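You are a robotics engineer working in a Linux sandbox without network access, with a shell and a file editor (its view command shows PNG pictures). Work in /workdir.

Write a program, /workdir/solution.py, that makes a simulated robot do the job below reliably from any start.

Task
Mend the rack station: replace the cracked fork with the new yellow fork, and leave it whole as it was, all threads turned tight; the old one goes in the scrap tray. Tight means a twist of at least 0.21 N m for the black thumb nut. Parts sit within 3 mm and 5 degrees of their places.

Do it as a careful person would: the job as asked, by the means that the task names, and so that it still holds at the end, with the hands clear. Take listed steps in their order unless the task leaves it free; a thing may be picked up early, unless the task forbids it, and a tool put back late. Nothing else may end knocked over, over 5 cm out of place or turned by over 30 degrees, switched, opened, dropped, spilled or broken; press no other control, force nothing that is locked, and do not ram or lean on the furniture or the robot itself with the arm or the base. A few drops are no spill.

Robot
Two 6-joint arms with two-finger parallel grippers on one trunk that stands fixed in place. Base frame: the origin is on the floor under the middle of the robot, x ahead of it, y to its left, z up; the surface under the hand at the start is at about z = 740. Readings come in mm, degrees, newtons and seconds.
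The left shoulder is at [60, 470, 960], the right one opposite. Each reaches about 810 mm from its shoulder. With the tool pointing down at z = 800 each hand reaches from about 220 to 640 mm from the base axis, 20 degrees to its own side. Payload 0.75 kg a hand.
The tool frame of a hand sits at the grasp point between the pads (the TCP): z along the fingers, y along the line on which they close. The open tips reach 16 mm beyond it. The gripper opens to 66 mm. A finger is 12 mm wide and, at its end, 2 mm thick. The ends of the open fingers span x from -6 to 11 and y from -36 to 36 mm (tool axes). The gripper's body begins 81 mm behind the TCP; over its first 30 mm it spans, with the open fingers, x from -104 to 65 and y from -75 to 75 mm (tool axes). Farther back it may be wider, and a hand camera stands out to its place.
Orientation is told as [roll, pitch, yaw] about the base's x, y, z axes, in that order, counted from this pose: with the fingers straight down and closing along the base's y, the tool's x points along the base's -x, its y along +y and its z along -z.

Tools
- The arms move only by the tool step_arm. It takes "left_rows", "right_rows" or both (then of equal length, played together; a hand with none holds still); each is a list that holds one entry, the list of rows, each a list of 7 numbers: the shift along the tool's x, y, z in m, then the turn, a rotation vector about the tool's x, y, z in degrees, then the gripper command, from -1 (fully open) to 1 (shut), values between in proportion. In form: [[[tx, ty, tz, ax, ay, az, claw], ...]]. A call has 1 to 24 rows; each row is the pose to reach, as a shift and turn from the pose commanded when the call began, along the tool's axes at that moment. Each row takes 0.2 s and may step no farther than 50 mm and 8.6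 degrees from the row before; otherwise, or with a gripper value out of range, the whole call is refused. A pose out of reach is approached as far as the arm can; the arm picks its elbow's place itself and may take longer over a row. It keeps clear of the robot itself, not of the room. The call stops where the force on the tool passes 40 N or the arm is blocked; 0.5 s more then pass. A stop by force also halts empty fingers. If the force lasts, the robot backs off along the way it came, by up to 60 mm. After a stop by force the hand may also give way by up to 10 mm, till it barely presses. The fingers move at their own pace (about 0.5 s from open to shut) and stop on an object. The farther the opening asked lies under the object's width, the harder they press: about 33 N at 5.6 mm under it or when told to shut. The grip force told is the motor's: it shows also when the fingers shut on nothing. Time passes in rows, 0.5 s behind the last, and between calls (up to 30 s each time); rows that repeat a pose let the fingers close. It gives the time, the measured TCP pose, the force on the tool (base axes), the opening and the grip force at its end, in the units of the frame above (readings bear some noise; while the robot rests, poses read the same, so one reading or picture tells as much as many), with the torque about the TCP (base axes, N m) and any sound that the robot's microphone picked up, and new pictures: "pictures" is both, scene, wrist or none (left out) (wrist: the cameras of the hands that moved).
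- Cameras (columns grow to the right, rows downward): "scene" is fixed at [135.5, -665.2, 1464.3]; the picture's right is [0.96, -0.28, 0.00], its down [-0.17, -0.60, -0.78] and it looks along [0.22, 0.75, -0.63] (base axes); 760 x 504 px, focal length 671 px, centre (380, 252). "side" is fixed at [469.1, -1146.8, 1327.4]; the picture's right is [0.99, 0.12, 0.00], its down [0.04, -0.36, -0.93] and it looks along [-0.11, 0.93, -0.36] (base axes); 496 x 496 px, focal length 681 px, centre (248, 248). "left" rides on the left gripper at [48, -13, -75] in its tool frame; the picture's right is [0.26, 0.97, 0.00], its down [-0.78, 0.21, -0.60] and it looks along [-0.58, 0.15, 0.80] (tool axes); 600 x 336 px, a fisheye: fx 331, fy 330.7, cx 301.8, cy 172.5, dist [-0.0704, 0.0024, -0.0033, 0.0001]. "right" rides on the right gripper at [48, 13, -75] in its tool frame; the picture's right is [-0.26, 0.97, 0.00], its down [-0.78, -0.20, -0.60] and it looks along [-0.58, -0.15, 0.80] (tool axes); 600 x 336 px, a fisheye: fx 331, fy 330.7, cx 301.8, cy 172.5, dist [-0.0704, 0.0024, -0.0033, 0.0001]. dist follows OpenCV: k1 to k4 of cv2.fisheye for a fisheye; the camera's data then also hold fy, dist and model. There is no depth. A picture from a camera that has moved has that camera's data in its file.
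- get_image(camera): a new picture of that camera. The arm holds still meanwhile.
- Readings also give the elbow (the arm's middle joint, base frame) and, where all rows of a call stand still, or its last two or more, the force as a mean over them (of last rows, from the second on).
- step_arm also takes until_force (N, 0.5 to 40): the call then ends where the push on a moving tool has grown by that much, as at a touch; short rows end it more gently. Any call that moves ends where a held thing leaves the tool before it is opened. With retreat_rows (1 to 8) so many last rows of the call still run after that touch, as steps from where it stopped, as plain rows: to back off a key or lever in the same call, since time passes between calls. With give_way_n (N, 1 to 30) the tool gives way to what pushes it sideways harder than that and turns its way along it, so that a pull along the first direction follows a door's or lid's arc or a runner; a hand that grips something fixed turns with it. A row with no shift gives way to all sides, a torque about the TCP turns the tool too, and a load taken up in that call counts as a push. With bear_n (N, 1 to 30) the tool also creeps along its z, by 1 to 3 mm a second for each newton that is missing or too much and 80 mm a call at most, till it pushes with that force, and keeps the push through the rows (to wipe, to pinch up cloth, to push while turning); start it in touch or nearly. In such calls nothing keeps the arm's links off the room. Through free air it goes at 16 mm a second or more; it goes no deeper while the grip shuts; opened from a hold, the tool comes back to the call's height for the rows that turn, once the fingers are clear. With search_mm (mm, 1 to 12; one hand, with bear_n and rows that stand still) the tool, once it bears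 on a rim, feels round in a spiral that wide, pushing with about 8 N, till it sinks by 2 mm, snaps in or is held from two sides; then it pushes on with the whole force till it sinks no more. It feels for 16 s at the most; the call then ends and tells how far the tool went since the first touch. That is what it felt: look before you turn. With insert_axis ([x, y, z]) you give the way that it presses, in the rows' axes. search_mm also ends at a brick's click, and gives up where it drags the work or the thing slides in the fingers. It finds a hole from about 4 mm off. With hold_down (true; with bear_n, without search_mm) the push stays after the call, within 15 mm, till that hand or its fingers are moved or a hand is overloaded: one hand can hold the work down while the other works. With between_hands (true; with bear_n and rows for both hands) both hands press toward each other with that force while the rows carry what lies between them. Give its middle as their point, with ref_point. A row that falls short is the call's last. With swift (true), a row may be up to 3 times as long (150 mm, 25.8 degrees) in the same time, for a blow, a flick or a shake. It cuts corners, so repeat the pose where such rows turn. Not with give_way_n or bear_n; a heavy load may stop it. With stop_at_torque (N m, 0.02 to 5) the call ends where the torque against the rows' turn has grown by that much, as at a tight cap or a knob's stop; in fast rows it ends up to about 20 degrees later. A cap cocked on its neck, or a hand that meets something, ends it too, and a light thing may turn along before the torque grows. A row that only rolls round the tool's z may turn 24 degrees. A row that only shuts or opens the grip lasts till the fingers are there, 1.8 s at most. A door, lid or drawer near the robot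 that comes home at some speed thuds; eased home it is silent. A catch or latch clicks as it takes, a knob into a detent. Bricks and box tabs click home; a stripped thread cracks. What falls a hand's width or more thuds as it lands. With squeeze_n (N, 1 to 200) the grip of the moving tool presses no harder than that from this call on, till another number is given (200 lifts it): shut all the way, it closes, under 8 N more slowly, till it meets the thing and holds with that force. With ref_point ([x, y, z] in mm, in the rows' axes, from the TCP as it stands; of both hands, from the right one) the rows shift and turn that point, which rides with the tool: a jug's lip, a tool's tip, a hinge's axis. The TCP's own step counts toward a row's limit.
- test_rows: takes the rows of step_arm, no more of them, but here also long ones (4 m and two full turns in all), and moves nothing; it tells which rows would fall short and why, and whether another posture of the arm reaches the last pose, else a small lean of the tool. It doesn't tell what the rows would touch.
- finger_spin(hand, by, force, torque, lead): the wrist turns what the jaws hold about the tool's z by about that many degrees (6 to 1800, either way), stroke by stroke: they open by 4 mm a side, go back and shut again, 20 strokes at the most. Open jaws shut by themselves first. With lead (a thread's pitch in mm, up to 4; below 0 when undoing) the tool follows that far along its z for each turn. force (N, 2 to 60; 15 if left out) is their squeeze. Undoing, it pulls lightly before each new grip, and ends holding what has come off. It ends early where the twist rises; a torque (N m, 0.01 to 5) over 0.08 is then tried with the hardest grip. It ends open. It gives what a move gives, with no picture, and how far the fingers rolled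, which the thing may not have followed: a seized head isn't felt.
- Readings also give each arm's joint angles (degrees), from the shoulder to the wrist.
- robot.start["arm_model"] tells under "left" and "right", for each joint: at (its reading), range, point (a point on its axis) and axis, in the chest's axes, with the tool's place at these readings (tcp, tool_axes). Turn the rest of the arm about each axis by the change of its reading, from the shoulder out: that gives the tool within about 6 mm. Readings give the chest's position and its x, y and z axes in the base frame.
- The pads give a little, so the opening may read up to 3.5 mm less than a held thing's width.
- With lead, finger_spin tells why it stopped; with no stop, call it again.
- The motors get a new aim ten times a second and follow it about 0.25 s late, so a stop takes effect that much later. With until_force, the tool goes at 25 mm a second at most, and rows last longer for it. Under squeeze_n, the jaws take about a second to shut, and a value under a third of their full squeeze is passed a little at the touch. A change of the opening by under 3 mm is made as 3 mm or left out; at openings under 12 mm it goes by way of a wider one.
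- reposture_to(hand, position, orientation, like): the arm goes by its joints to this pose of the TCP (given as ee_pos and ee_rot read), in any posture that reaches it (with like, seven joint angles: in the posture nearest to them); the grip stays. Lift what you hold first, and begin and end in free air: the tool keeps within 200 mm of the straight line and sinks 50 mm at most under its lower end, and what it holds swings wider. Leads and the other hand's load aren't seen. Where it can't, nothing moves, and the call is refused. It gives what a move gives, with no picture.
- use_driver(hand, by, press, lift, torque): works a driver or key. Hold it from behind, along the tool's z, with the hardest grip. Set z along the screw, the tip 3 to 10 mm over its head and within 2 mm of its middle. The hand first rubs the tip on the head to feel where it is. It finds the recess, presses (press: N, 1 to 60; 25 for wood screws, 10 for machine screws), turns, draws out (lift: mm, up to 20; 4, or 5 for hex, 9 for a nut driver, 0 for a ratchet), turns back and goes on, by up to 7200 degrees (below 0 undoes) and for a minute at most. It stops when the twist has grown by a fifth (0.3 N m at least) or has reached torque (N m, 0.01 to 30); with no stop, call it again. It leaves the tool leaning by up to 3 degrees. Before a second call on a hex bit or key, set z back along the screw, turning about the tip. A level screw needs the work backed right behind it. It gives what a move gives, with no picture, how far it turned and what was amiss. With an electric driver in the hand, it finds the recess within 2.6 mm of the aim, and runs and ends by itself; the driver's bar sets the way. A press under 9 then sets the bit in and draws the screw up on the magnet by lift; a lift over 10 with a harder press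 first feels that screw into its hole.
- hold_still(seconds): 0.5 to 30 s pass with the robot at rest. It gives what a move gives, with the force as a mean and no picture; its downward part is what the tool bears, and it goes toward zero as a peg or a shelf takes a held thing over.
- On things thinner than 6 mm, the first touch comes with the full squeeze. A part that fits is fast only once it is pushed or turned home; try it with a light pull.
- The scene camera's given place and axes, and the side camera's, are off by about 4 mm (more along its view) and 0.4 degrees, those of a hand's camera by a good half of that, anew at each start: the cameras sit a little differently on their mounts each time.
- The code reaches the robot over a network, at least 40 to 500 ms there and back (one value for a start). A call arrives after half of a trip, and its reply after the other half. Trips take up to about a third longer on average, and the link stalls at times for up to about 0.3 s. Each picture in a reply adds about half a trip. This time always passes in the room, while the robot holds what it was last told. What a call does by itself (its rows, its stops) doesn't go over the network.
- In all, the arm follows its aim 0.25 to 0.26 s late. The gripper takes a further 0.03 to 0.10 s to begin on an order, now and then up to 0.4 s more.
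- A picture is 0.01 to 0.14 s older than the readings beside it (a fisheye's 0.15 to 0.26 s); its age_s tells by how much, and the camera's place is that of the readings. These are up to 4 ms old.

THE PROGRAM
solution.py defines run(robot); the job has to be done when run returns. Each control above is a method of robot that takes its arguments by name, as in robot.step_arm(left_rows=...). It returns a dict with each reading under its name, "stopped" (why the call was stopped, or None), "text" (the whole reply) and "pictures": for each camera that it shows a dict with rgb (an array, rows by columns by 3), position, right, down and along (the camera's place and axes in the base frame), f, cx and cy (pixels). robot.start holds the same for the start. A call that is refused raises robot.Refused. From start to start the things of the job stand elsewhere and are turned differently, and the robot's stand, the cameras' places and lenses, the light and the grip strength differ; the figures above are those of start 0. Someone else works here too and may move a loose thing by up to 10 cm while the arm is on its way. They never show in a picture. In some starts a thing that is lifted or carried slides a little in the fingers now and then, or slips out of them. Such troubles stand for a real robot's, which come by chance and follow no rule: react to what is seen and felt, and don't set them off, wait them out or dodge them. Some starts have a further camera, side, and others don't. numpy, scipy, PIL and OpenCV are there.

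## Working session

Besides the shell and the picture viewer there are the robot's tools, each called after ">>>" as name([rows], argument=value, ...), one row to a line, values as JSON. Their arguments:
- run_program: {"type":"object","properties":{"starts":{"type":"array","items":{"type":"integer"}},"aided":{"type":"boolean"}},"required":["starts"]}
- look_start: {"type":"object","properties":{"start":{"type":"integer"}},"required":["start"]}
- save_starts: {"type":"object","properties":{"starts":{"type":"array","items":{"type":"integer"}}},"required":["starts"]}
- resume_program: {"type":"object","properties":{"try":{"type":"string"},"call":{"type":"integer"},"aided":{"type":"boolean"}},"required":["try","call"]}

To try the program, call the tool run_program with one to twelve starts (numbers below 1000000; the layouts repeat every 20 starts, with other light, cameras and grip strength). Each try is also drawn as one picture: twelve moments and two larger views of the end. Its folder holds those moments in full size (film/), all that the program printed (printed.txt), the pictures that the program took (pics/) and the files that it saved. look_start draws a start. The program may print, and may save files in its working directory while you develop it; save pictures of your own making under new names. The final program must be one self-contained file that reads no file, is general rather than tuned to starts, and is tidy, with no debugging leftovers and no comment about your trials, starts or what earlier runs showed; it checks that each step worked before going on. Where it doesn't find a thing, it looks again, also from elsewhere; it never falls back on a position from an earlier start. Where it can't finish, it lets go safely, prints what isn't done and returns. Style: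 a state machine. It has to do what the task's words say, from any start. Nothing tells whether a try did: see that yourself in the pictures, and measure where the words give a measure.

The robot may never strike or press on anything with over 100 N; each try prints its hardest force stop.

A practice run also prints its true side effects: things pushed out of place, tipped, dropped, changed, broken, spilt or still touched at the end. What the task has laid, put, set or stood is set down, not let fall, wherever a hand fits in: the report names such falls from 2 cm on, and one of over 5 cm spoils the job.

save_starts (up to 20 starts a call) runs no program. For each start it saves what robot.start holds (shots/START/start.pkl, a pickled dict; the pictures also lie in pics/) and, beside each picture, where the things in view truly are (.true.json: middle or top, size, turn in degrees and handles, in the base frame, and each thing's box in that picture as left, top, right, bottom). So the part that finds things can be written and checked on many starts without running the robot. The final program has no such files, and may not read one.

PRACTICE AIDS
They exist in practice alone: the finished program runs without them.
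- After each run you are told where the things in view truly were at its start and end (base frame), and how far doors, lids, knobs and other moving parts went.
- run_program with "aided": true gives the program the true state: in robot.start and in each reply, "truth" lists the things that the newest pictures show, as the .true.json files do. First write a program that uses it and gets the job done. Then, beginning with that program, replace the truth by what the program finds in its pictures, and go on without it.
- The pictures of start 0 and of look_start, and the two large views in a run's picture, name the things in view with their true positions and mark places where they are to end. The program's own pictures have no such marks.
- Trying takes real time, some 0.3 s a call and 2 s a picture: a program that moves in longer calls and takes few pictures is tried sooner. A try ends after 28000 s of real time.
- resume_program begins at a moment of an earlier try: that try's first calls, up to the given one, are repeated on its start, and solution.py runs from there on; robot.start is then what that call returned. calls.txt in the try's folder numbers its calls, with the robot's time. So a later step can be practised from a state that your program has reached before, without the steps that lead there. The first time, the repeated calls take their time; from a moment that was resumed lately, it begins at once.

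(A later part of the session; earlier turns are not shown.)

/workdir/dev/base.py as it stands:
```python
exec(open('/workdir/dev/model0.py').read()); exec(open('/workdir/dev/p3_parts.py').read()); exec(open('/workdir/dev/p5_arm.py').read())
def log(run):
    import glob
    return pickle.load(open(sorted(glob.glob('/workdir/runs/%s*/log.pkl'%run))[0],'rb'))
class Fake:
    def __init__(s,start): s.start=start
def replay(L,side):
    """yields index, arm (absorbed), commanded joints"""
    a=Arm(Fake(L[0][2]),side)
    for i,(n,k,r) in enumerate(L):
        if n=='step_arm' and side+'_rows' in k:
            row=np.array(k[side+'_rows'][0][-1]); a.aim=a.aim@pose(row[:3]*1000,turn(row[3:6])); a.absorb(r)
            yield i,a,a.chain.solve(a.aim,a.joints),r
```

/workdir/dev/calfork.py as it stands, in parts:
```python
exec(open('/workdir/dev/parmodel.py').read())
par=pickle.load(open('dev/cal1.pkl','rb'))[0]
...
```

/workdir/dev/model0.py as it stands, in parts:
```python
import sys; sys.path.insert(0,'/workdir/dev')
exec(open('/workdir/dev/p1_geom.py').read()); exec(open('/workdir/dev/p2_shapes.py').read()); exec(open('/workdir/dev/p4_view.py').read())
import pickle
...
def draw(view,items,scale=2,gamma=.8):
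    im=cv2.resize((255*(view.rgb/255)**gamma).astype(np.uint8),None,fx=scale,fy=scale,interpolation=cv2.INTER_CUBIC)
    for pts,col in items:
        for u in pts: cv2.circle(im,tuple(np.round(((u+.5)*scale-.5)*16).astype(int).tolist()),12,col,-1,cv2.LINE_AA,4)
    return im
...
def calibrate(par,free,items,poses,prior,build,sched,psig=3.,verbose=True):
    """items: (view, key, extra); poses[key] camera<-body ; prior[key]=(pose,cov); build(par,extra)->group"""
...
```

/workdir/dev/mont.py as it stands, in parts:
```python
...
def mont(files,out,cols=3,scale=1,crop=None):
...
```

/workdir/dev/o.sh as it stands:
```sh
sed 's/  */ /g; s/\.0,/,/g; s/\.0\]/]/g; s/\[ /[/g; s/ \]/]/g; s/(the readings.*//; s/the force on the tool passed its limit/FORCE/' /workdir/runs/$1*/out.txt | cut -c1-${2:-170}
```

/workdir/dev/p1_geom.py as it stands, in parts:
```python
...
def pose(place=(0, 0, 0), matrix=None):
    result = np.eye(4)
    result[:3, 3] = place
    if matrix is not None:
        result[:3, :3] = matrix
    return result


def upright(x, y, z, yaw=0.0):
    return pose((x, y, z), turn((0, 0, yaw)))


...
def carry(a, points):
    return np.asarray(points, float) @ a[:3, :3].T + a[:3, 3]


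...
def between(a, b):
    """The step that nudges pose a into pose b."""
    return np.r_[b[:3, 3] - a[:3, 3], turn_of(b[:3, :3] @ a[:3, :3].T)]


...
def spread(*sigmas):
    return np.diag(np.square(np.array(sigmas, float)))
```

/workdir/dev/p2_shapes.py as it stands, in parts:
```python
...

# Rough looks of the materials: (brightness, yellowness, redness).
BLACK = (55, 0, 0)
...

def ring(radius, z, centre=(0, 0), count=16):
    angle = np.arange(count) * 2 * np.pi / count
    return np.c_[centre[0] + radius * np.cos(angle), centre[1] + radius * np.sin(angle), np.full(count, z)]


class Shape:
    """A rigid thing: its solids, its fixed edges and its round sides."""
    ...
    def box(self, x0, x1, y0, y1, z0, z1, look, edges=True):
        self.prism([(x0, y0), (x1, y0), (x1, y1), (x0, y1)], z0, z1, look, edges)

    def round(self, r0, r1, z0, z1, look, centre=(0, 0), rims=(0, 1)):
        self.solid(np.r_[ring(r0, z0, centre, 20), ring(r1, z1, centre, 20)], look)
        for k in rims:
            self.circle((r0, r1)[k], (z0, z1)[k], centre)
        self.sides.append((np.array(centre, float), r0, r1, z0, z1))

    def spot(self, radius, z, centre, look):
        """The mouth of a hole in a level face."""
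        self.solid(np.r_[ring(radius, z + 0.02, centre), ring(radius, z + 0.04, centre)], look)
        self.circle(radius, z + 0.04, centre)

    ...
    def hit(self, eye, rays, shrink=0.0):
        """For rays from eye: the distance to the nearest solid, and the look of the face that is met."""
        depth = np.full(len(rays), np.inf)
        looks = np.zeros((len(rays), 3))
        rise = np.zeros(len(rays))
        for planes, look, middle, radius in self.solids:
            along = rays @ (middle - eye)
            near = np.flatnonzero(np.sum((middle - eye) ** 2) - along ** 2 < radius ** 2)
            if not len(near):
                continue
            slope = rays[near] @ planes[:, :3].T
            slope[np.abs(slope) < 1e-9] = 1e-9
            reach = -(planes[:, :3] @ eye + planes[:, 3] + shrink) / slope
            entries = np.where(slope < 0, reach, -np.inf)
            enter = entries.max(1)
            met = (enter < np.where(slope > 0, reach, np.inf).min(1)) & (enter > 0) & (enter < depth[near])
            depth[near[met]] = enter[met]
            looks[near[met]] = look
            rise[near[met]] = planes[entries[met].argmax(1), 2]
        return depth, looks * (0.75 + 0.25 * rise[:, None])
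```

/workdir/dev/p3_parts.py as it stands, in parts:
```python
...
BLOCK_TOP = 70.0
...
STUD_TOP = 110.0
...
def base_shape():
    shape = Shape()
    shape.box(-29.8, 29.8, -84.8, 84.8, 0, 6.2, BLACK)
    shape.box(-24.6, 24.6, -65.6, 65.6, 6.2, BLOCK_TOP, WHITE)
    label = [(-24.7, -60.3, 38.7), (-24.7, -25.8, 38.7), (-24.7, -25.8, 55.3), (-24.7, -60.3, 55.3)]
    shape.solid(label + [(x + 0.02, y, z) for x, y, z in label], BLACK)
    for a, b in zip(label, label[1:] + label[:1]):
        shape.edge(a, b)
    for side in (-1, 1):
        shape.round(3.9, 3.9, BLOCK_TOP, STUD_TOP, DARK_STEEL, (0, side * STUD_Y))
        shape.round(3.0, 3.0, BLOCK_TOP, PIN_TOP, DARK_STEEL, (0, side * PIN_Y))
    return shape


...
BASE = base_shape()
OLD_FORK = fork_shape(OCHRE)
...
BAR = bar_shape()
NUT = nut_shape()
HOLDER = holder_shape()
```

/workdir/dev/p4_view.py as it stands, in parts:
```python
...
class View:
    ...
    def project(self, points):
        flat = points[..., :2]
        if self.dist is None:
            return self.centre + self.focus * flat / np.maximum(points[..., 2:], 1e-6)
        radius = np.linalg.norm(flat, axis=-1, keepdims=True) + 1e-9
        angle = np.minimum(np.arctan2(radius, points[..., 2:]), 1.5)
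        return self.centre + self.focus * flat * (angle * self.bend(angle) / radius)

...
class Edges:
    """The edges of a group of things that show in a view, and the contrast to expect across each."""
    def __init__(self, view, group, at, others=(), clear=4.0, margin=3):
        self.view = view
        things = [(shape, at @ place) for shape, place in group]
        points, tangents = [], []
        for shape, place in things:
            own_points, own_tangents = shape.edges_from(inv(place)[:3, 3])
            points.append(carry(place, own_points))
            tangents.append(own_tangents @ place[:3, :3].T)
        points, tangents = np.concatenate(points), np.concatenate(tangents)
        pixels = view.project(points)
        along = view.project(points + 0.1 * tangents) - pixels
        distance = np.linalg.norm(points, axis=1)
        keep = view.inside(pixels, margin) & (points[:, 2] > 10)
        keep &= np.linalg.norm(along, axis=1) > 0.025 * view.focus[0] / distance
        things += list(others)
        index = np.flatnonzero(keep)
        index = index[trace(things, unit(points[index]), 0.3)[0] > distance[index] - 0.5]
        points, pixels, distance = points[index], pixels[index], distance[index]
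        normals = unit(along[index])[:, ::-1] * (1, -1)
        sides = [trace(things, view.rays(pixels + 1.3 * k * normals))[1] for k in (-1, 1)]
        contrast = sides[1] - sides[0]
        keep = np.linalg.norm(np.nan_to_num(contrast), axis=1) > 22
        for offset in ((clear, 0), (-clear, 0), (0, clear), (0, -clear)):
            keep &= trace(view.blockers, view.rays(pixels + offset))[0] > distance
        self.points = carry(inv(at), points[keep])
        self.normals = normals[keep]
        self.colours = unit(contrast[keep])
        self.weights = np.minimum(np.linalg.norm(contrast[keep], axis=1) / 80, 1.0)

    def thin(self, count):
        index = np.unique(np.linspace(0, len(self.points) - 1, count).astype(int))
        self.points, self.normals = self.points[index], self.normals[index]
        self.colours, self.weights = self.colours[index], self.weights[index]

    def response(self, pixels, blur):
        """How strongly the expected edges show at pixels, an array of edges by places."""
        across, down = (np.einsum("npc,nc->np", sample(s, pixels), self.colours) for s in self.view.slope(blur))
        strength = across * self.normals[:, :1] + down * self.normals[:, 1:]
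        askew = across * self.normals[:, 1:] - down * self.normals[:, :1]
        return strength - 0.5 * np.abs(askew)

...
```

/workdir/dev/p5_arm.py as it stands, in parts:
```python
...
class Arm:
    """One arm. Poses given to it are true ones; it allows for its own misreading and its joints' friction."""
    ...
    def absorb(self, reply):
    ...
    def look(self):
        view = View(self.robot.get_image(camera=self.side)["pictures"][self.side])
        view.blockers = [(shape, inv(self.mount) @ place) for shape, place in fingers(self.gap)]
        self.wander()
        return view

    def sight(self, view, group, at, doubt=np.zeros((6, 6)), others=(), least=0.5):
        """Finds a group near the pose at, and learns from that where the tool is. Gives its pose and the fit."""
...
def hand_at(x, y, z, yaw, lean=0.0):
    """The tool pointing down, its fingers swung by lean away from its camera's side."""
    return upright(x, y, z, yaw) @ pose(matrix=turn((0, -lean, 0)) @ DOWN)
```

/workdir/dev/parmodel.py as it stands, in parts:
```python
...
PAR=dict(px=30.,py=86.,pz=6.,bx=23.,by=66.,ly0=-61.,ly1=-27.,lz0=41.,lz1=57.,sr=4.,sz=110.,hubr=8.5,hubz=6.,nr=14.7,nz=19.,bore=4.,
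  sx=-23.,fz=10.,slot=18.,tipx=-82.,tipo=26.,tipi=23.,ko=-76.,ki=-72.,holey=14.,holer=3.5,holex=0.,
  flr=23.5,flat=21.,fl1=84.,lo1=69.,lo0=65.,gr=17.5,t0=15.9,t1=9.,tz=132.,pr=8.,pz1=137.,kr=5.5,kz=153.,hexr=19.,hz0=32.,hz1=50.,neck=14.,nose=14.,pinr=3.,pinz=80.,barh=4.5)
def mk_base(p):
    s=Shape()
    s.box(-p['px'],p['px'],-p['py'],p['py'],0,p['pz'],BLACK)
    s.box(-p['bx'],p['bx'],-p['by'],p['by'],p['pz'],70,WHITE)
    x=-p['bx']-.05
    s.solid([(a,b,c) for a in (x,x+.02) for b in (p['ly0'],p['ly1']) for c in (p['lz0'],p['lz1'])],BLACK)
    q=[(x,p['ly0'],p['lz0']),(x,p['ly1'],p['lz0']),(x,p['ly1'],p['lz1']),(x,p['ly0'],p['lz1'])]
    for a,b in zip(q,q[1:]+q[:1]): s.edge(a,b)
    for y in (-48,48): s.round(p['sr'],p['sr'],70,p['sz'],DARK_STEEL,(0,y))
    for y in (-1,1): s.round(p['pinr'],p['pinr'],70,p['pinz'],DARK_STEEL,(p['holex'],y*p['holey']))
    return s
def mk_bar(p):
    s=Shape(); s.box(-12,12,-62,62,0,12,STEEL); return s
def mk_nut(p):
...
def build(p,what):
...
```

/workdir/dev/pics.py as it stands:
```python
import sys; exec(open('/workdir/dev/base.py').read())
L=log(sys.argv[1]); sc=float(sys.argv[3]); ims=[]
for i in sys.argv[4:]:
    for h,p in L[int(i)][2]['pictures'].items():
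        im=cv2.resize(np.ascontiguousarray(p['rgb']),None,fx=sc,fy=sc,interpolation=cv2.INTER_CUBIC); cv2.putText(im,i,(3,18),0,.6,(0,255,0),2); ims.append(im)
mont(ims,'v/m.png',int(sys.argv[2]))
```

>>> run_program(starts=[0], aided=true)

```text
start 0: the program ran to its end; ended at 576 s after 271 calls; force stops 1, the hardest at 40 N; side effects: none; picture: runs/014_start0/film.png
truly, at the start (base frame, mm): yellow fork middle [335.0, 98.0, 747.0], turned 46.0 degrees; clamp bar middle [455.0, -10.0, 830.0], turned -90.0 degrees; empty tool holder middle [395.0, -10.0, 831.0], turned -90.0 degrees; black thumb nut middle [455.0, 38.0, 845.0], turned -90.0 degrees; black thumb nut middle [455.0, -58.0, 845.0], turned -90.0 degrees; cracked fork middle [425.0, -10.0, 817.0], turned -90.0 degrees; fork scrap top [440.0, -210.0, 744.0], turned -90.0 degrees; scrap tray middle [440.0, -210.0, 752.0], turned -90.0 degrees; flange disc middle [355.0, -380.0, 744.0], turned -90.0 degrees; long sanding strip middle [460.0, -380.0, 763.0], turned 0.0 degrees; rack station leaflet middle [637.0, -10.0, 873.0], turned -90.0 degrees; long sanding strip middle [460.0, -418.0, 763.0], turned 0.0 degrees
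truly, at the end (base frame, mm): yellow fork middle [336.0, 98.0, 747.0], turned 45.0 degrees; clamp bar middle [265.0, 192.0, 746.0], turned -90.0 degrees; empty tool holder middle [286.0, -209.0, 802.0], turned -90.0 degrees; black thumb nut middle [424.0, 211.0, 749.0], turned -146.0 degrees; black thumb nut middle [284.0, -29.0, 749.0], turned -178.0 degrees; cracked fork middle [346.0, -52.0, 747.0], turned -70.0 degrees; fork scrap top [440.0, -210.0, 744.0], turned -90.0 degrees; rack station leaflet middle [637.0, -10.0, 873.0], turned -90.0 degrees; scrap tray middle [440.0, -210.0, 752.0], turned -90.0 degrees; flange disc middle [355.0, -380.0, 744.0], turned -90.0 degrees; long sanding strip middle [460.0, -380.0, 763.0], turned 0.0 degrees; flange disc middle [355.0, -470.0, 744.0], turned -90.0 degrees; long sanding strip middle [460.0, -418.0, 763.0], turned 0.0 degrees; long sanding strip middle [460.0, -456.0, 763.0], turned 0.0 degrees; long sanding strip middle [460.0, -494.0, 763.0], turned 0.0 degrees; long strip rack middle [460.0, -475.0, 747.0], turned -90.0 degrees
```

```bash
cd /workdir && sh dev/o.sh 014 140 | grep -v -e rolled -e tries; sh dev/o.sh 014 | grep tries | cut -c7-7 | tr '\n' ' '
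```

```text
10 settled 0 [-60.5 0.4 104.2] yaw 59.7 tilt 0.1 F [0.1 0.4 0.6] Tz 0.00 gap 66.0 a-r [-2.7 -1.3 -5.2] 
23 go [-169.9 -199.4 75.3] yaw 60.1 tilt 0.2 F [0.8 0.5 5.] Tz -0.01 gap 29.5 a-r [-1.8 -1.6 -3.2] 
24 go [-169.9 -199.3 75.3] yaw 60.1 tilt 0.2 F [-0.3 -0.5 9.2] Tz 0.03 gap 29.4 a-r [-1.8 -2.7 -5.6] 
 [([286, -209, 802], [740, 865], -90, 0)]
37 settled 3 [-0.1 -48.6 120.6] yaw 49.9 tilt 0.3 F [-1. -1.8 0.] Tz 0.04 gap 66.0 a-r [-2.7 1.6 -1.7] 
71 go [-0.9 -48.5 125.9] yaw -149.3 tilt 0.6 F [0.6 -0.7 -20.9] Tz 0.00 gap 28.3 a-r [0.7 4. 28.] 
77 go [0.5 -47.4 141.3] yaw -148.8 tilt 0.5 F [1.8 0.7 -2.1] Tz -0.03 gap 28.9 a-r [0.9 3.2 18.1] 
 [([455, 38, 845], [836, 855], -90, 0), ([457, -55, 887], [877, 897], 173, 2)]
87 go [-169.8 -20. 27.4] yaw 60.2 tilt 0.0 F [-1.8 -5.7 6.9] Tz -0.01 gap 28.9 a-r [-3.1 2.3 -5.3] 
88 go [-169.7 -19.4 27.4] yaw 60.2 tilt 0.2 F [-2.5 -5.7 9.5] Tz 0.01 gap 28.9 a-r [-3.3 1.3 -7.6] 
104 settled 5 [-0.1 47.7 122.2] yaw -49.8 tilt 0.2 F [-2. 2.1 1.2] Tz -0.01 gap 66.0 a-r [-2.4 -0.7 -1.6] 
135 go [-0.6 49.4 128.] yaw 110.6 tilt 0.5 F [-0.4 1.1 -11.6] Tz -0.01 gap 28.3 a-r [-1.7 -1.2 11.3] 
142 go [0. 47.8 138.5] yaw 110.3 tilt 0.2 F [-4.6 4.8 -1.4] Tz 0.00 gap 28.9 a-r [-2.5 -0.5 0.8] 
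145 see 0.52 n468 [-0.17 0.11 -0.27 -0.05 -0.02 -0.17]
 [([454, 37, 881], [871, 891], 164, 1), ([286, -30, 749], [740, 759], -178, 0)]
152 go [-31.1 220.3 22.3] yaw 0.1 tilt 0.4 F [-1.1 1.3 -0.3] Tz -0.02 gap 28.9 a-r [0.3 0.6 -2.] 
153 go [-29.9 219.4 21.6] yaw 0.1 tilt 0.2 F [-0.6 1.5 4.4] Tz 0.00 gap 28.9 a-r [-2. 2.3 -4.1] 
lean 7.500000000000012
159 see 0.44 n309 [-0.02 -0.03 -0.03 0.03 0.04 0.2]
161 see 0.46 n371 [-0.25 0.37 -0.08 0.08 -0.07 0.23]
163 see 0.43 n419 [0.42 0.36 0.01 0.05 -0.07 0.1]
163 settled 0 [0.8 10. 103.8] yaw -90.0 tilt 7.5 F [0.9 0.1 0.9] Tz 0.01 gap 45.0 a-r [-4.1 0.2 -5.5] 
164 see 0.43 n419 [-0.07 0.03 -0.08 0.04 -0.01 0.03]
165 shut [-1.2 10. 102.3] yaw -90.1 tilt 6.9 F [-3.8 4.6 2.3] Tz 0.03 gap 23.6 a-r [-2.1 0.2 -4.1] 
166 see 0.38 n350 [0. 0. 0. 0. 0. 0.]
167 go [-1.8 11.5 104.6] yaw -90.2 tilt 6.6 F [4.7 -5.5 -5.] Tz -0.07 gap 23.6 a-r [2.8 -1.5 21.4] 
168 go [-0.5 10.1 129.] yaw -90.1 tilt 7.2 F [-3.4 4. -4.6] Tz -0.09 gap 23.6 a-r [2.8 -0.1 10.8] 
169 go [0.2 9.8 145.2] yaw -90.0 tilt 7.5 F [2.1 -2.1 -2.4] Tz -0.03 gap 23.6 a-r [1.4 1.1 7.4] 
170 see 0.23 n269 [0. 0. 0. 0. 0. 0.]
170 held 0.26 n155 [-0.17 0.17 -0.07 -0.89 -0.68 0.08] [1.38 0.27 0.75 1.22 0.99 0.4]
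 [([456, -11, 873], [866, 880], -90, 3)]
178 go [-191.5 210.3 18.] yaw -90.3 tilt 6.9 F [-2.4 3.2 7.3] Tz -0.02 gap 23.6 a-r [0.7 3. -4.2] 
179 go [-191.1 209.8 17.8] yaw -90.4 tilt 7.0 F [-5.5 5.4 13.9] Tz 0.01 gap 23.6 a-r [1.4 1.9 -5.3] 
 [([265, 192, 746], [740, 752], -90, 0)]
184 go [-20.8 18.9 132.7] yaw -0.4 tilt 0.5 F [1.8 -3.2 0.8] Tz -0.02 gap 65.5 a-r [2. 3.6 0.8] 
185 see 0.54 n452 [0.04 0.15 -0.95 0.39 -0. 0.13]
186 go [-10.3 18.1 138.9] yaw -60.1 tilt 2.8 F [0.5 -0.1 0.8] Tz 0.05 gap 65.5 a-r [2.6 3.5 0.6] 
187 see 0.54 n456 [0.02 -0.43 -0.11 -0.05 -0.26 0.09]
lean 20.00000000000001
189 see 0.49 n317 [0.88 0.2 -0.54 0.3 0.07 -0.11]
191 see 0.53 n294 [-0.07 0.37 0.28 0.1 -0.07 0.16]
197 settled 4 [-13.7 0.3 89.6] yaw -0.1 tilt 20.1 F [0.6 -1.3 1.3] Tz 0.01 gap 65.5 a-r [-3.7 0.4 -4.9] 
198 see 0.56 n295 [0.07 -0.26 0.03 0.05 -0.01 0.01]
199 shut [-13.4 -0.6 89.1] yaw -0.0 tilt 20.1 F [0.3 -0.6 6.6] Tz 0.06 gap 55.0 a-r [-3.9 1. -4.4] 
200 see 0.54 n274 [-0.09 0.27 0.06 -0. 0.04 0.]
201 go [-14.6 0.7 96.1] yaw 0.0 tilt 19.8 F [2.4 -3.6 -3.] Tz 0.00 gap 55.0 a-r [-0.6 -3.7 16.7] 
202 go [-15. 1.5 105.5] yaw 0.1 tilt 19.6 F [0.5 0.1 -2.4] Tz 0.06 gap 55.0 a-r [0. -5. 20.3] 
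203 go [-14.9 0.2 138.3] yaw -0.4 tilt 19.7 F [0.1 -0.4 -1.8] Tz 0.03 gap 55.0 a-r [-0.5 -3. 17.4] 
204 see 0.14 n304 [0. 0. 0. 0. 0. 0.]
204 held 0.56 n162 [-0.5 -0.01 0.38 -0.25 -0.3 0.07] [0.24 0.14 0.27 0.56 0.3 0.23]
 [([424, -10, 866], [859, 874], -90, 0)]
205 go [-103.6 0.9 145.2] yaw -0.2 tilt 19.8 F [2.4 -5.1 -0.9] Tz -0.03 gap 55.0 a-r [-2.6 -1.4 11.2] 
215 go [-93.6 -38.1 24.3] yaw 19.8 tilt 20.2 F [-1. -1.2 8.6] Tz 0.08 gap 55.0 a-r [-3.1 7.6 -15.8] 
216 go [-93.9 -38.2 23.3] yaw 19.7 tilt 20.2 F [-0.7 -1.5 8.3] Tz 0.04 gap 55.0 a-r [-2.8 7.8 -16.8] 
 [([346, -52, 747], [740, 754], -70, 0)]
221 go [-24.9 8.2 128.] yaw -0.0 tilt 2.0 F [-3.9 5.1 0.1] Tz 0.06 gap 66.0 a-r [3. 3.4 -1.] 
222 see 0.65 n511 [0.65 -0.31 0.63 0.1 0.25 -0.]
223 go [-11.4 8.7 132.2] yaw -59.7 tilt 4.3 F [4.4 -6.3 -1.] Tz 0.07 gap 66.0 a-r [2.9 2.7 13.] 
224 see 0.59 n503 [0.04 -0.18 -0.11 -0.14 0.01 0.1]
225 go [-12.5 24.2 135.7] yaw -0.5 tilt 24.6 F [-0.2 1.8 0.4] Tz -0.02 gap 66.0 a-r [-2. -0.6 1.4] 
226 see 0.37 n286 [0. 0. 0. 0. 0. 0.]
227 go [-3.1 22.2 131.] yaw -89.8 tilt 19.8 F [-3.1 2.2 0.2] Tz 0.01 gap 66.0 a-r [3.6 1.6 -0.2] 
228 see 0.37 n323 [0. 0. 0. 0. 0. 0.]
229 go [15.5 13.1 114.7] yaw 1.2 tilt 22.6 F [8.6 0.5 5.] Tz -0.43 gap 65.5 a-r [-30.8 -13.5 -16.5] 
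230 see 0.52 n234 [1.26 0.05 0.3 0.11 -0.01 -0.03]
231 go [-39.5 14.7 155.7] yaw -0.6 tilt 0.5 F [-2.5 4.5 0.3] Tz 0.09 gap 66.0 a-r [3.7 3.2 -1.1] 
232 go [-122.5 108.6 159.5] yaw 120.1 tilt 18.3 F [2.6 -3. 0.] Tz -0.03 gap 66.0 a-r [0. 0. 0.] 
233 see 0.00 n0 [0. 0. 0. 0. 0. 0.]
233 loose 0.55 n79 [0.27 0.16 0. -0. 0. -0.61]
234 go [-124.3 109.4 156.1] yaw 120.5 tilt 18.3 F [2.6 -4.6 -0.2] Tz -0.03 gap 66.0 a-r [0. 0. 0.] 
235 see 0.00 n0 [0. 0. 0. 0. 0. 0.]
235 loose 0.57 n78 [0.13 -0.33 0. -0. -0. 0.14]
236 go [-125. 111.2 152.] yaw 120.5 tilt 18.3 F [2.3 -4.1 0.] Tz 0.01 gap 66.0 a-r [0. 0. 0.] 
237 see 0.00 n0 [0. 0. 0. 0. 0. 0.]
237 loose 0.52 n79 [-0.01 0.36 0. 0. 0. 0.19]
238 go [-123.9 112.3 151.5] yaw 121.0 tilt 18.3 F [2.2 -3.3 0.] Tz -0.02 gap 66.0 a-r [0. 0. 0.] 
244 at fork [-120.5 123.2 114.2] yaw 123.3 tilt 18.1 F [0.4 -1.3 0.7] Tz 0.00 gap 66.0 a-r [0. 0. 0.] 
245 see 0.00 n0 [0. 0. 0. 0. 0. 0.]
245 loose 0.62 n92 [-0.09 -0.88 0. -0. 0. -0.15]
246 shut [-121.2 124.1 112.2] yaw 123.4 tilt 18.3 F [0. 0.3 0.8] Tz -0.04 gap 0.0 a-r [0.6 -0.8 1.5] 
247 go [-121. 123.8 111.3] yaw 123.4 tilt 18.2 F [-0.7 -0.7 1.5] Tz -0.01 gap 0.0 a-r [0. 0. 0.] 
248 see 0.00 n0 [0. 0. 0. 0. 0. 0.]
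248 held 0.59 n91 [-0.68 0.22 -0.89 -0.37 0.14 -0.07] [0.42 0.3 1.19 1.25 1.77 0.68]
249 go [-120.4 123.7 88.8] yaw 123.5 tilt 18.9 F [0.2 0.9 1.7] Tz 0.02 gap 0.0 a-r [0. 0. 0.] 
250 see 0.00 n0 [0. 0. 0. 0. 0. 0.]
250 held 0.20 n91 [-0.18 -0.43 -0.07 -0.15 0.11 0.16] [1.4 0.49 1.49 1.42 2.91 1.04]
 [([335, 98, 747], [740, 754], 46, 0)]
251 go [-119.1 126. 53.5] yaw 123.4 tilt 20.0 F [-1.8 2.6 0.7] Tz 0.00 gap 0.0 a-r [0. 0. 0.] 
252 see 0.00 n0 [0. 0. 0. 0. 0. 0.]
252 held 0.20 n91 [0.07 0.03 0.02 0.1 -0.18 0.28] [1.41 0.48 1.49 1.42 2.91 1.02]
 [([335, 98, 747], [740, 754], 46, 0)]
253 go [-121.4 124.8 32.] yaw 122.4 tilt 20.4 F [1.3 -1.9 0.4] Tz -0.05 gap 0.0 a-r [0. 0. 0.] stopped in row 3 (left hand): FORCE at 40 N 
254 see 0.00 n0 [0. 0. 0. 0. 0. 0.]
254 held 0.00 n91 [-0. 0. 0. 0. -0. 0.] [1.5 1. 1.5 1.5 3. 1.5]
 [([336, 98, 747], [740, 754], 45, 0)]
262 see 0.29 n293 [0. 0. 0. 0. 0. 0.]
262 held 0.00 n86 [-0. 0. 0. 0. 0. 0.] [1.5 1. 1.5 1.5 3. 1.5]
rel [0.07 -4.93 -10.58 -0.34 0.56 1.69]
 rel 10 [0.88 -4.12 -5.19 -0.95 -0.24 1.01] [-0.8 1.3 -1.5]
 rel 7 [1.41 -6.03 -0.17 -1.38 -0.48 1.48] [-1.3 2.7 -1.2]
 rel 4 [-0.23 -4.59 -9.14 -0.92 -0.05 1.21] [0.4 -0.4 -0.7]
 rel 1 [-1.56 -1.31 -15.81 -0.29 0.25 1.3] [-0.6 0.4 -2.]
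 rel -2 [0.82 -5.47 -7.53 -1.14 -0.21 1.04] [0.4 -0.5 -0.9]
268 see 0.27 n285 [0. 0. 0. 0. 0. 0.]
268 held 0.00 n86 [0.03 0.02 -0. 0.01 -0.03 -0.01] [1.43 0.98 1.5 1.5 2.97 1.49]
 [([336, 98, 747], [740, 754], 45, 0)]
270 go [-14.1 -17.8 210.] yaw -9.5 tilt 21.3 F [1.7 -0.8 -1.5] Tz -0.05 gap 66.0 a-r [-3.1 -3.6 19.] 
271 see 0.37 n159 [0. 0. 0. 0. 0. 0.]
 [([336, 98, 747], [740, 754], 45, 0)]
1 1 1 1 3 1 0 0 1 2 1 0 1 1 
```

```bash
cd /workdir
python3 dev/pics.py 014 2 1.5 170 204 222 224 226 230
```

```text
(no output)
```

View /workdir/v/m.png

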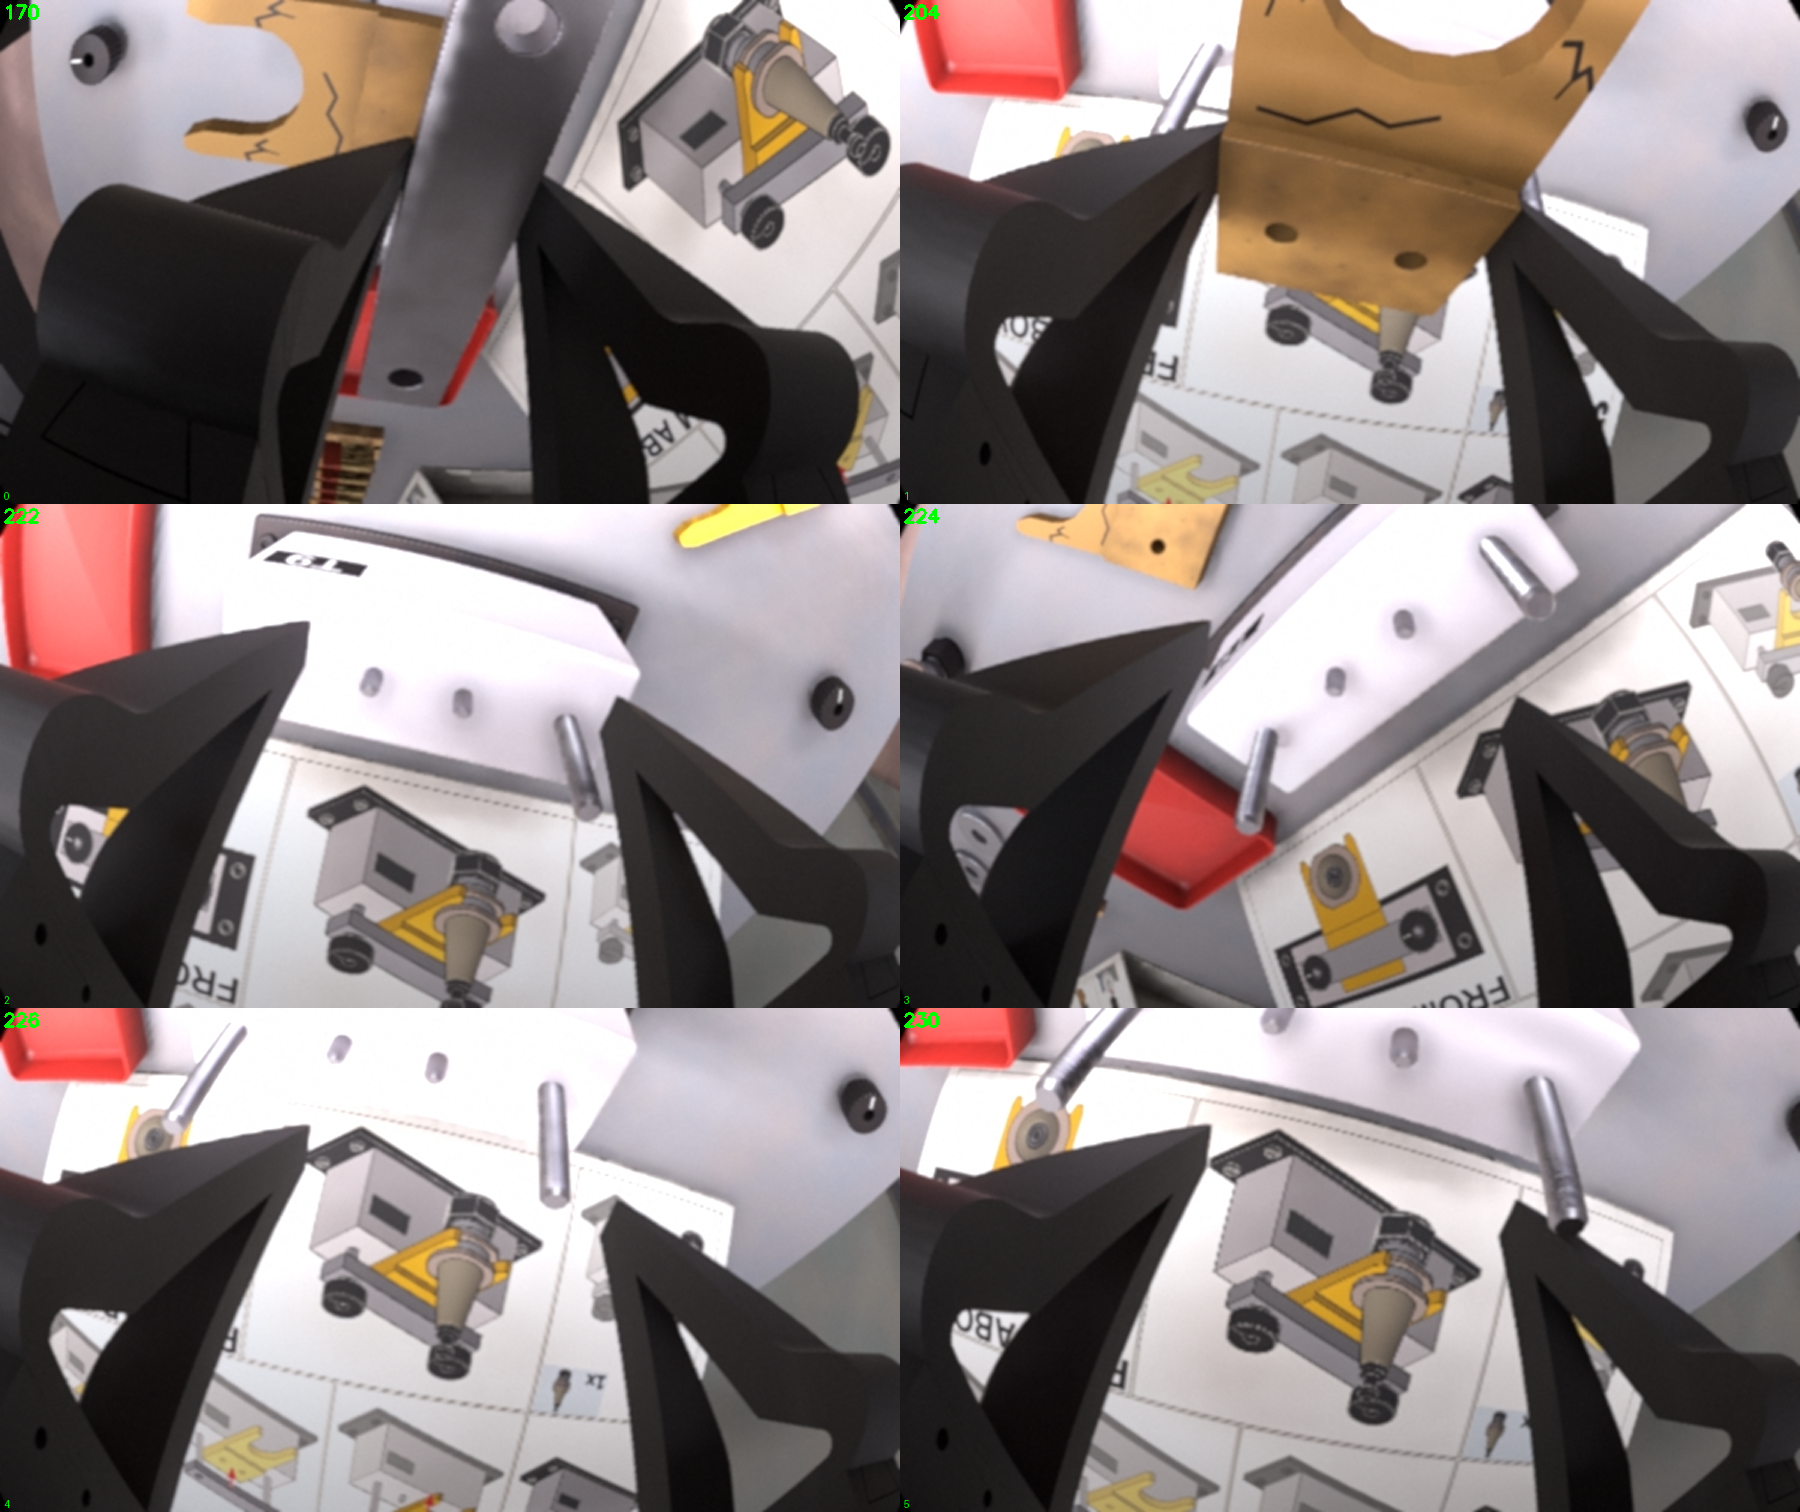

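```bash
cd /workdir && python3 - <<'EOF'
s=open('dev/p2_shapes.py').read()
a=s.index('# Rough looks'); b=s.index('def ring')
s=s[:a]+'''# Rough looks of the materials: brightness, yellowness, redness, and how far the brightness may be off.
BLACK = (55, 0, 0, 15)
WHITE = (215, -5, 0, 15)
STEEL = (140, -3, 0, 60)
DARK_STEEL = (100, 0, 0, 30)
OCHRE = (120, 90, 40, 30)
YELLOW = (200, 160, 25, 30)
BEIGE = (170, 20, 20, 20)
OLIVE = (115, 20, 10, 20)
RED = (105, 60, 140, 20)
GROUND = (170, 0, 0, 35)


'''+s[b:]
s=s.replace("looks = np.zeros((len(rays), 3))","looks = np.zeros((len(rays), 4))")
open('dev/p2_shapes.py','w').write(s)
s=open('dev/p4_view.py').read()
s=s.replace('''        contrast = sides[1] - sides[0]
        keep = np.linalg.norm(np.nan_to_num(contrast), axis=1) > 22
''','''        contrast = (sides[1] - sides[0])[:, :3]
        size, unsure = np.linalg.norm(contrast, axis=1), np.hypot(sides[0][:, 3], sides[1][:, 3])
        keep = size > 22
''')
s=s.replace('''        self.weights = np.minimum(np.linalg.norm(contrast[keep], axis=1) / 80, 1.0)
''','''        self.signed = (size > unsure)[keep]
        self.weights = np.minimum(np.maximum(size, 0.7 * unsure)[keep] / 80, 1.0)
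''')
s=s.replace("self.colours, self.weights = self.colours[index], self.weights[index]","self.colours, self.signed, self.weights = self.colours[index], self.signed[index], self.weights[index]")
s=s.replace('''        return strength - 0.5 * np.abs(askew)''','''        return np.where(self.signed[:, None], strength, np.abs(strength)) - 0.5 * np.abs(askew)''')
open('dev/p4_view.py','w').write(s)
s=open('dev/p3_parts.py').read()
s=s.replace("shape.round(3.9, 3.9, BLOCK_TOP, STUD_TOP, DARK_STEEL","shape.round(3.9, 3.9, BLOCK_TOP, STUD_TOP, STEEL").replace("PIN_TOP, DARK_STEEL","PIN_TOP, STEEL")
open('dev/p3_parts.py','w').write(s)
s=open('dev/parmodel.py').read()
s=s.replace("p['sz'],DARK_STEEL,(0,y))","p['sz'],STEEL,(0,y),rims=(0,)); s.round(p['sr'],p['sr2'],p['sz'],p['sz']+1,STEEL,(0,y),rims=(1,))")
s=s.replace("    for y in (-48,48): s.round","    for y in (-48,48):\n        s.round")
s=s.replace("for y in (-1,1): s.round(p['pinr'],p['pinr'],70,p['pinz'],DARK_STEEL,(p['holex'],y*p['holey']))","for y in (-1,1): s.round(p['pinr'],p['pinr'],70,p['pinz'],STEEL,(p['holex'],y*p['holey']),rims=(0,)); s.round(p['pinr'],p['pinr2'],p['pinz'],p['pinz']+1,STEEL,(p['holex'],y*p['holey']),rims=(1,))")
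s=s.replace("def mk_bar(p):\n    s=Shape(); s.box(-12,12,-62,62,0,12,STEEL); return s","def mk_bar(p):\n    s=Shape(); s.box(-12,12,-62,62,0,12,STEEL); [s.spot(p['barh'],12,(0,y),BLACK) for y in (-48,48)]; return s")
s+='''
PAR.update(px=29.8,py=84.8,pz=6.2,bx=24.6,by=65.6,ly0=-60.3,ly1=-25.8,lz0=38.7,lz1=55.3,sr=3.9,sr2=3.,sz=109.,pinr2=2.,pinz=79.,sx=-23.8,slot=18.5,ki=-73,tipi=21.6,ko=-76.2,holer=3.2,barh=4.8)
'''
open('dev/parmodel.py','w').write(s)
EOF
cat >> dev/base.py <<'EOF'
SEATS=dict(fork=(OLD_FORK,pose((0,0,70))),bar=(BAR,pose((0,0,84))),left=(NUT,pose((0,48,96))),right=(NUT,pose((0,-48,96))),holder=(HOLDER,pose((-60,0,28))))
def sights(L,verbose=False):
    """replays the KF; yields index, arm, view, seats, station pose, fit, correction"""
    tr={t['name']:t for t in L[0][2]['truth']}; c=tr['clamp bar']['centre']; S=upright(c[0],c[1],740)
    want=dict(fork=('cracked fork',(-30,0,77)),bar=('clamp bar',(0,0,90)),left=('black thumb nut',(0,48,105)),right=('black thumb nut',(0,-48,105)),holder=('empty tool holder',(-60,0,91)))
    seats=dict(SEATS); F=Fake(L[0][2]); arms={h:Arm(F,h) for h in ('left','right')}
    for i,(n,k,r) in enumerate(L):
        if 'left_ee_pos' in r:
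            for a in arms.values(): a.absorb(r)
        if n=='get_image' and k['camera'] in arms:
            a=arms[k['camera']]; F.get_image=lambda camera:r
            for key,(name,p) in want.items():
                d=[np.linalg.norm(t['centre']-carry(S,p)) for t in r['truth'] if t['name']==name]
                if key in seats and d and min(d)>1.8 and (name!='black thumb nut' or min(d)<60 or len(d)==2): del seats[key]
            v=a.look(); t0=a.tool; at,f=a.sight(v,[(BASE,pose())]+list(seats.values()),S,least=.35)
            yield i,a,v,dict(seats),S,f,between(t0,a.tool)
EOF
cat > dev/t.py <<'EOF'
exec(open('/workdir/dev/base.py').read()); exec(open('/workdir/dev/parmodel.py').read())
L=log('014'); items=[];poses={};prior={}
for i,a,v,seats,S,f,d in sights(L):
    if i>231: break
    print(i,'%.2f'%f.score,f.count,d,end=' | ' if i%2 else '\n')
    if i in (183,185,187,189,191,193,198,220,222,224,226,228,230):
        items.append((v,i,'Bf' if 'fork' in seats else 'B')); poses[i]=f.at; prior[i]=(f.at,spread(2,2,2,1,1,1))
par=calibrate(PAR,['sr','sr2','sz','pinr','pinr2','pinz','bx','by','holex','holey','holer'],items,poses,prior,build,[(6,1.5),(4,1),(3,.8),(2.5,.8),(2.5,.8)])
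ims=[]
for v,i,e in items:
    if i in (185,187,222,224,226,230):
        E=Edges(v,build(par,e),poses[i]); ims.append(draw(v,[(v.project(carry(poses[i],E.points)),(0,255,0))],1.5,1))
mont(ims,'v/m.png',2)
EOF
python3 dev/t.py
```

```text
4 0.71 1017 [ 1.97 -8.25 -0.26  0.61  4.23  3.64]
6 0.68 959 [-0.02 -0.15 -0.14 -0.06  0.09 -0.15]
8 0.65 848 [ 0.23 -0.34 -0.52 -0.13  0.19 -0.16]
10 0.62 738 [ 0.06  0.19  0.02 -0.08  0.11 -0.01]
28 0.74 769 [-0.24 -0.73  0.73  0.09 -0.01 -0.22]
30 0.72 596 [ 0.23  0.19 -0.28  0.28 -0.25  0.22]
32 0.72 606 [ 0.38  0.34 -0.22  0.05 -0.06  0.05]
34 0.70 614 [ 0.26  0.32  0.   -0.09  0.04  0.07]
38 0.70 622 [ 0.11 -0.04 -0.1  -0.02  0.02  0.02]
80 0.58 449 [-0.42 -0.03  0.21  0.16 -0.   -0.3 ]
95 0.62 498 [ 1.29  0.98 -0.94  0.81 -0.6  -1.87] | 97 0.59 580 [ 0.24  0.09 -0.11 -0.01 -0.04 -0.07] | 99 0.60 526 [ 0.25  0.09  0.02 -0.02 -0.02 -0.04] | 105 0.61 546 [-0.03  0.04 -0.05  0.01  0.01 -0.  ] | 145 0.54 456 [-0.18  0.09 -0.25 -0.05 -0.02 -0.18] | 159 0.51 304 [-0.   -0.   -0.09  0.05  0.07  0.24] | 161 0.51 363 [-0.26  0.38 -0.05  0.07 -0.07  0.23] | 163 0.48 407 [ 0.37  0.32  0.03  0.08 -0.15  0.09] | 164 0.48 407 [-0.08  0.02 -0.06  0.05 -0.03  0.02]
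166 0.43 347 [ 0.03 -0.03 -0.14  0.03  0.01 -0.01]
170 0.24 268 [0. 0. 0. 0. 0. 0.]
183 0.65 415 [-1.03  1.74 -0.68 -0.02  0.41  0.2 ] | 185 0.54 452 [-0.03  0.24 -0.87  0.35 -0.01  0.12] | 187 0.56 456 [ 0.   -0.42 -0.09 -0.05 -0.27  0.09] | 189 0.49 317 [ 0.82  0.23 -0.51  0.29  0.07 -0.11] | 191 0.53 294 [-0.04  0.41  0.25  0.09 -0.07  0.15] | 193 0.57 310 [ 0.18  0.12 -0.27  0.1   0.01  0.19] | 198 0.56 295 [ 0.08 -0.26  0.03  0.04 -0.01  0.02]
200 0.54 274 [-0.09  0.28  0.07 -0.    0.04 -0.  ]
204 0.13 303 [0. 0. 0. 0. 0. 0.]
220 0.61 612 [ 0.06  0.05 -0.24  0.24  0.32 -0.  ]
222 0.65 511 [ 0.67 -0.31  0.68  0.09  0.26 -0.01]
224 0.60 503 [ 0.04 -0.16 -0.08 -0.15  0.01  0.1 ]
226 0.35 287 [ 0.82 -0.03 -0.56  0.14 -0.08  0.13]
228 0.37 323 [-0.69 -0.39 -0.24 -0.23 -0.12  0.06]
230 0.50 234 [ 1.13  0.18  0.59  0.17 -0.01 -0.09]
6 inl 0.84
4 inl 0.90
3 inl 0.91
2.5 inl 0.91
2.5 inl 0.91
sr=3.86(0.06), sr2=3.80(0.21), sz=109.77(0.57), pinr=2.70(0.13), pinr2=2.85(0.21), pinz=77.54(0.57), bx=24.77(0.08), by=65.71(0.16), holex=0.41(0.14), holey=14.10(0.10), holer=3.42(0.11)
```

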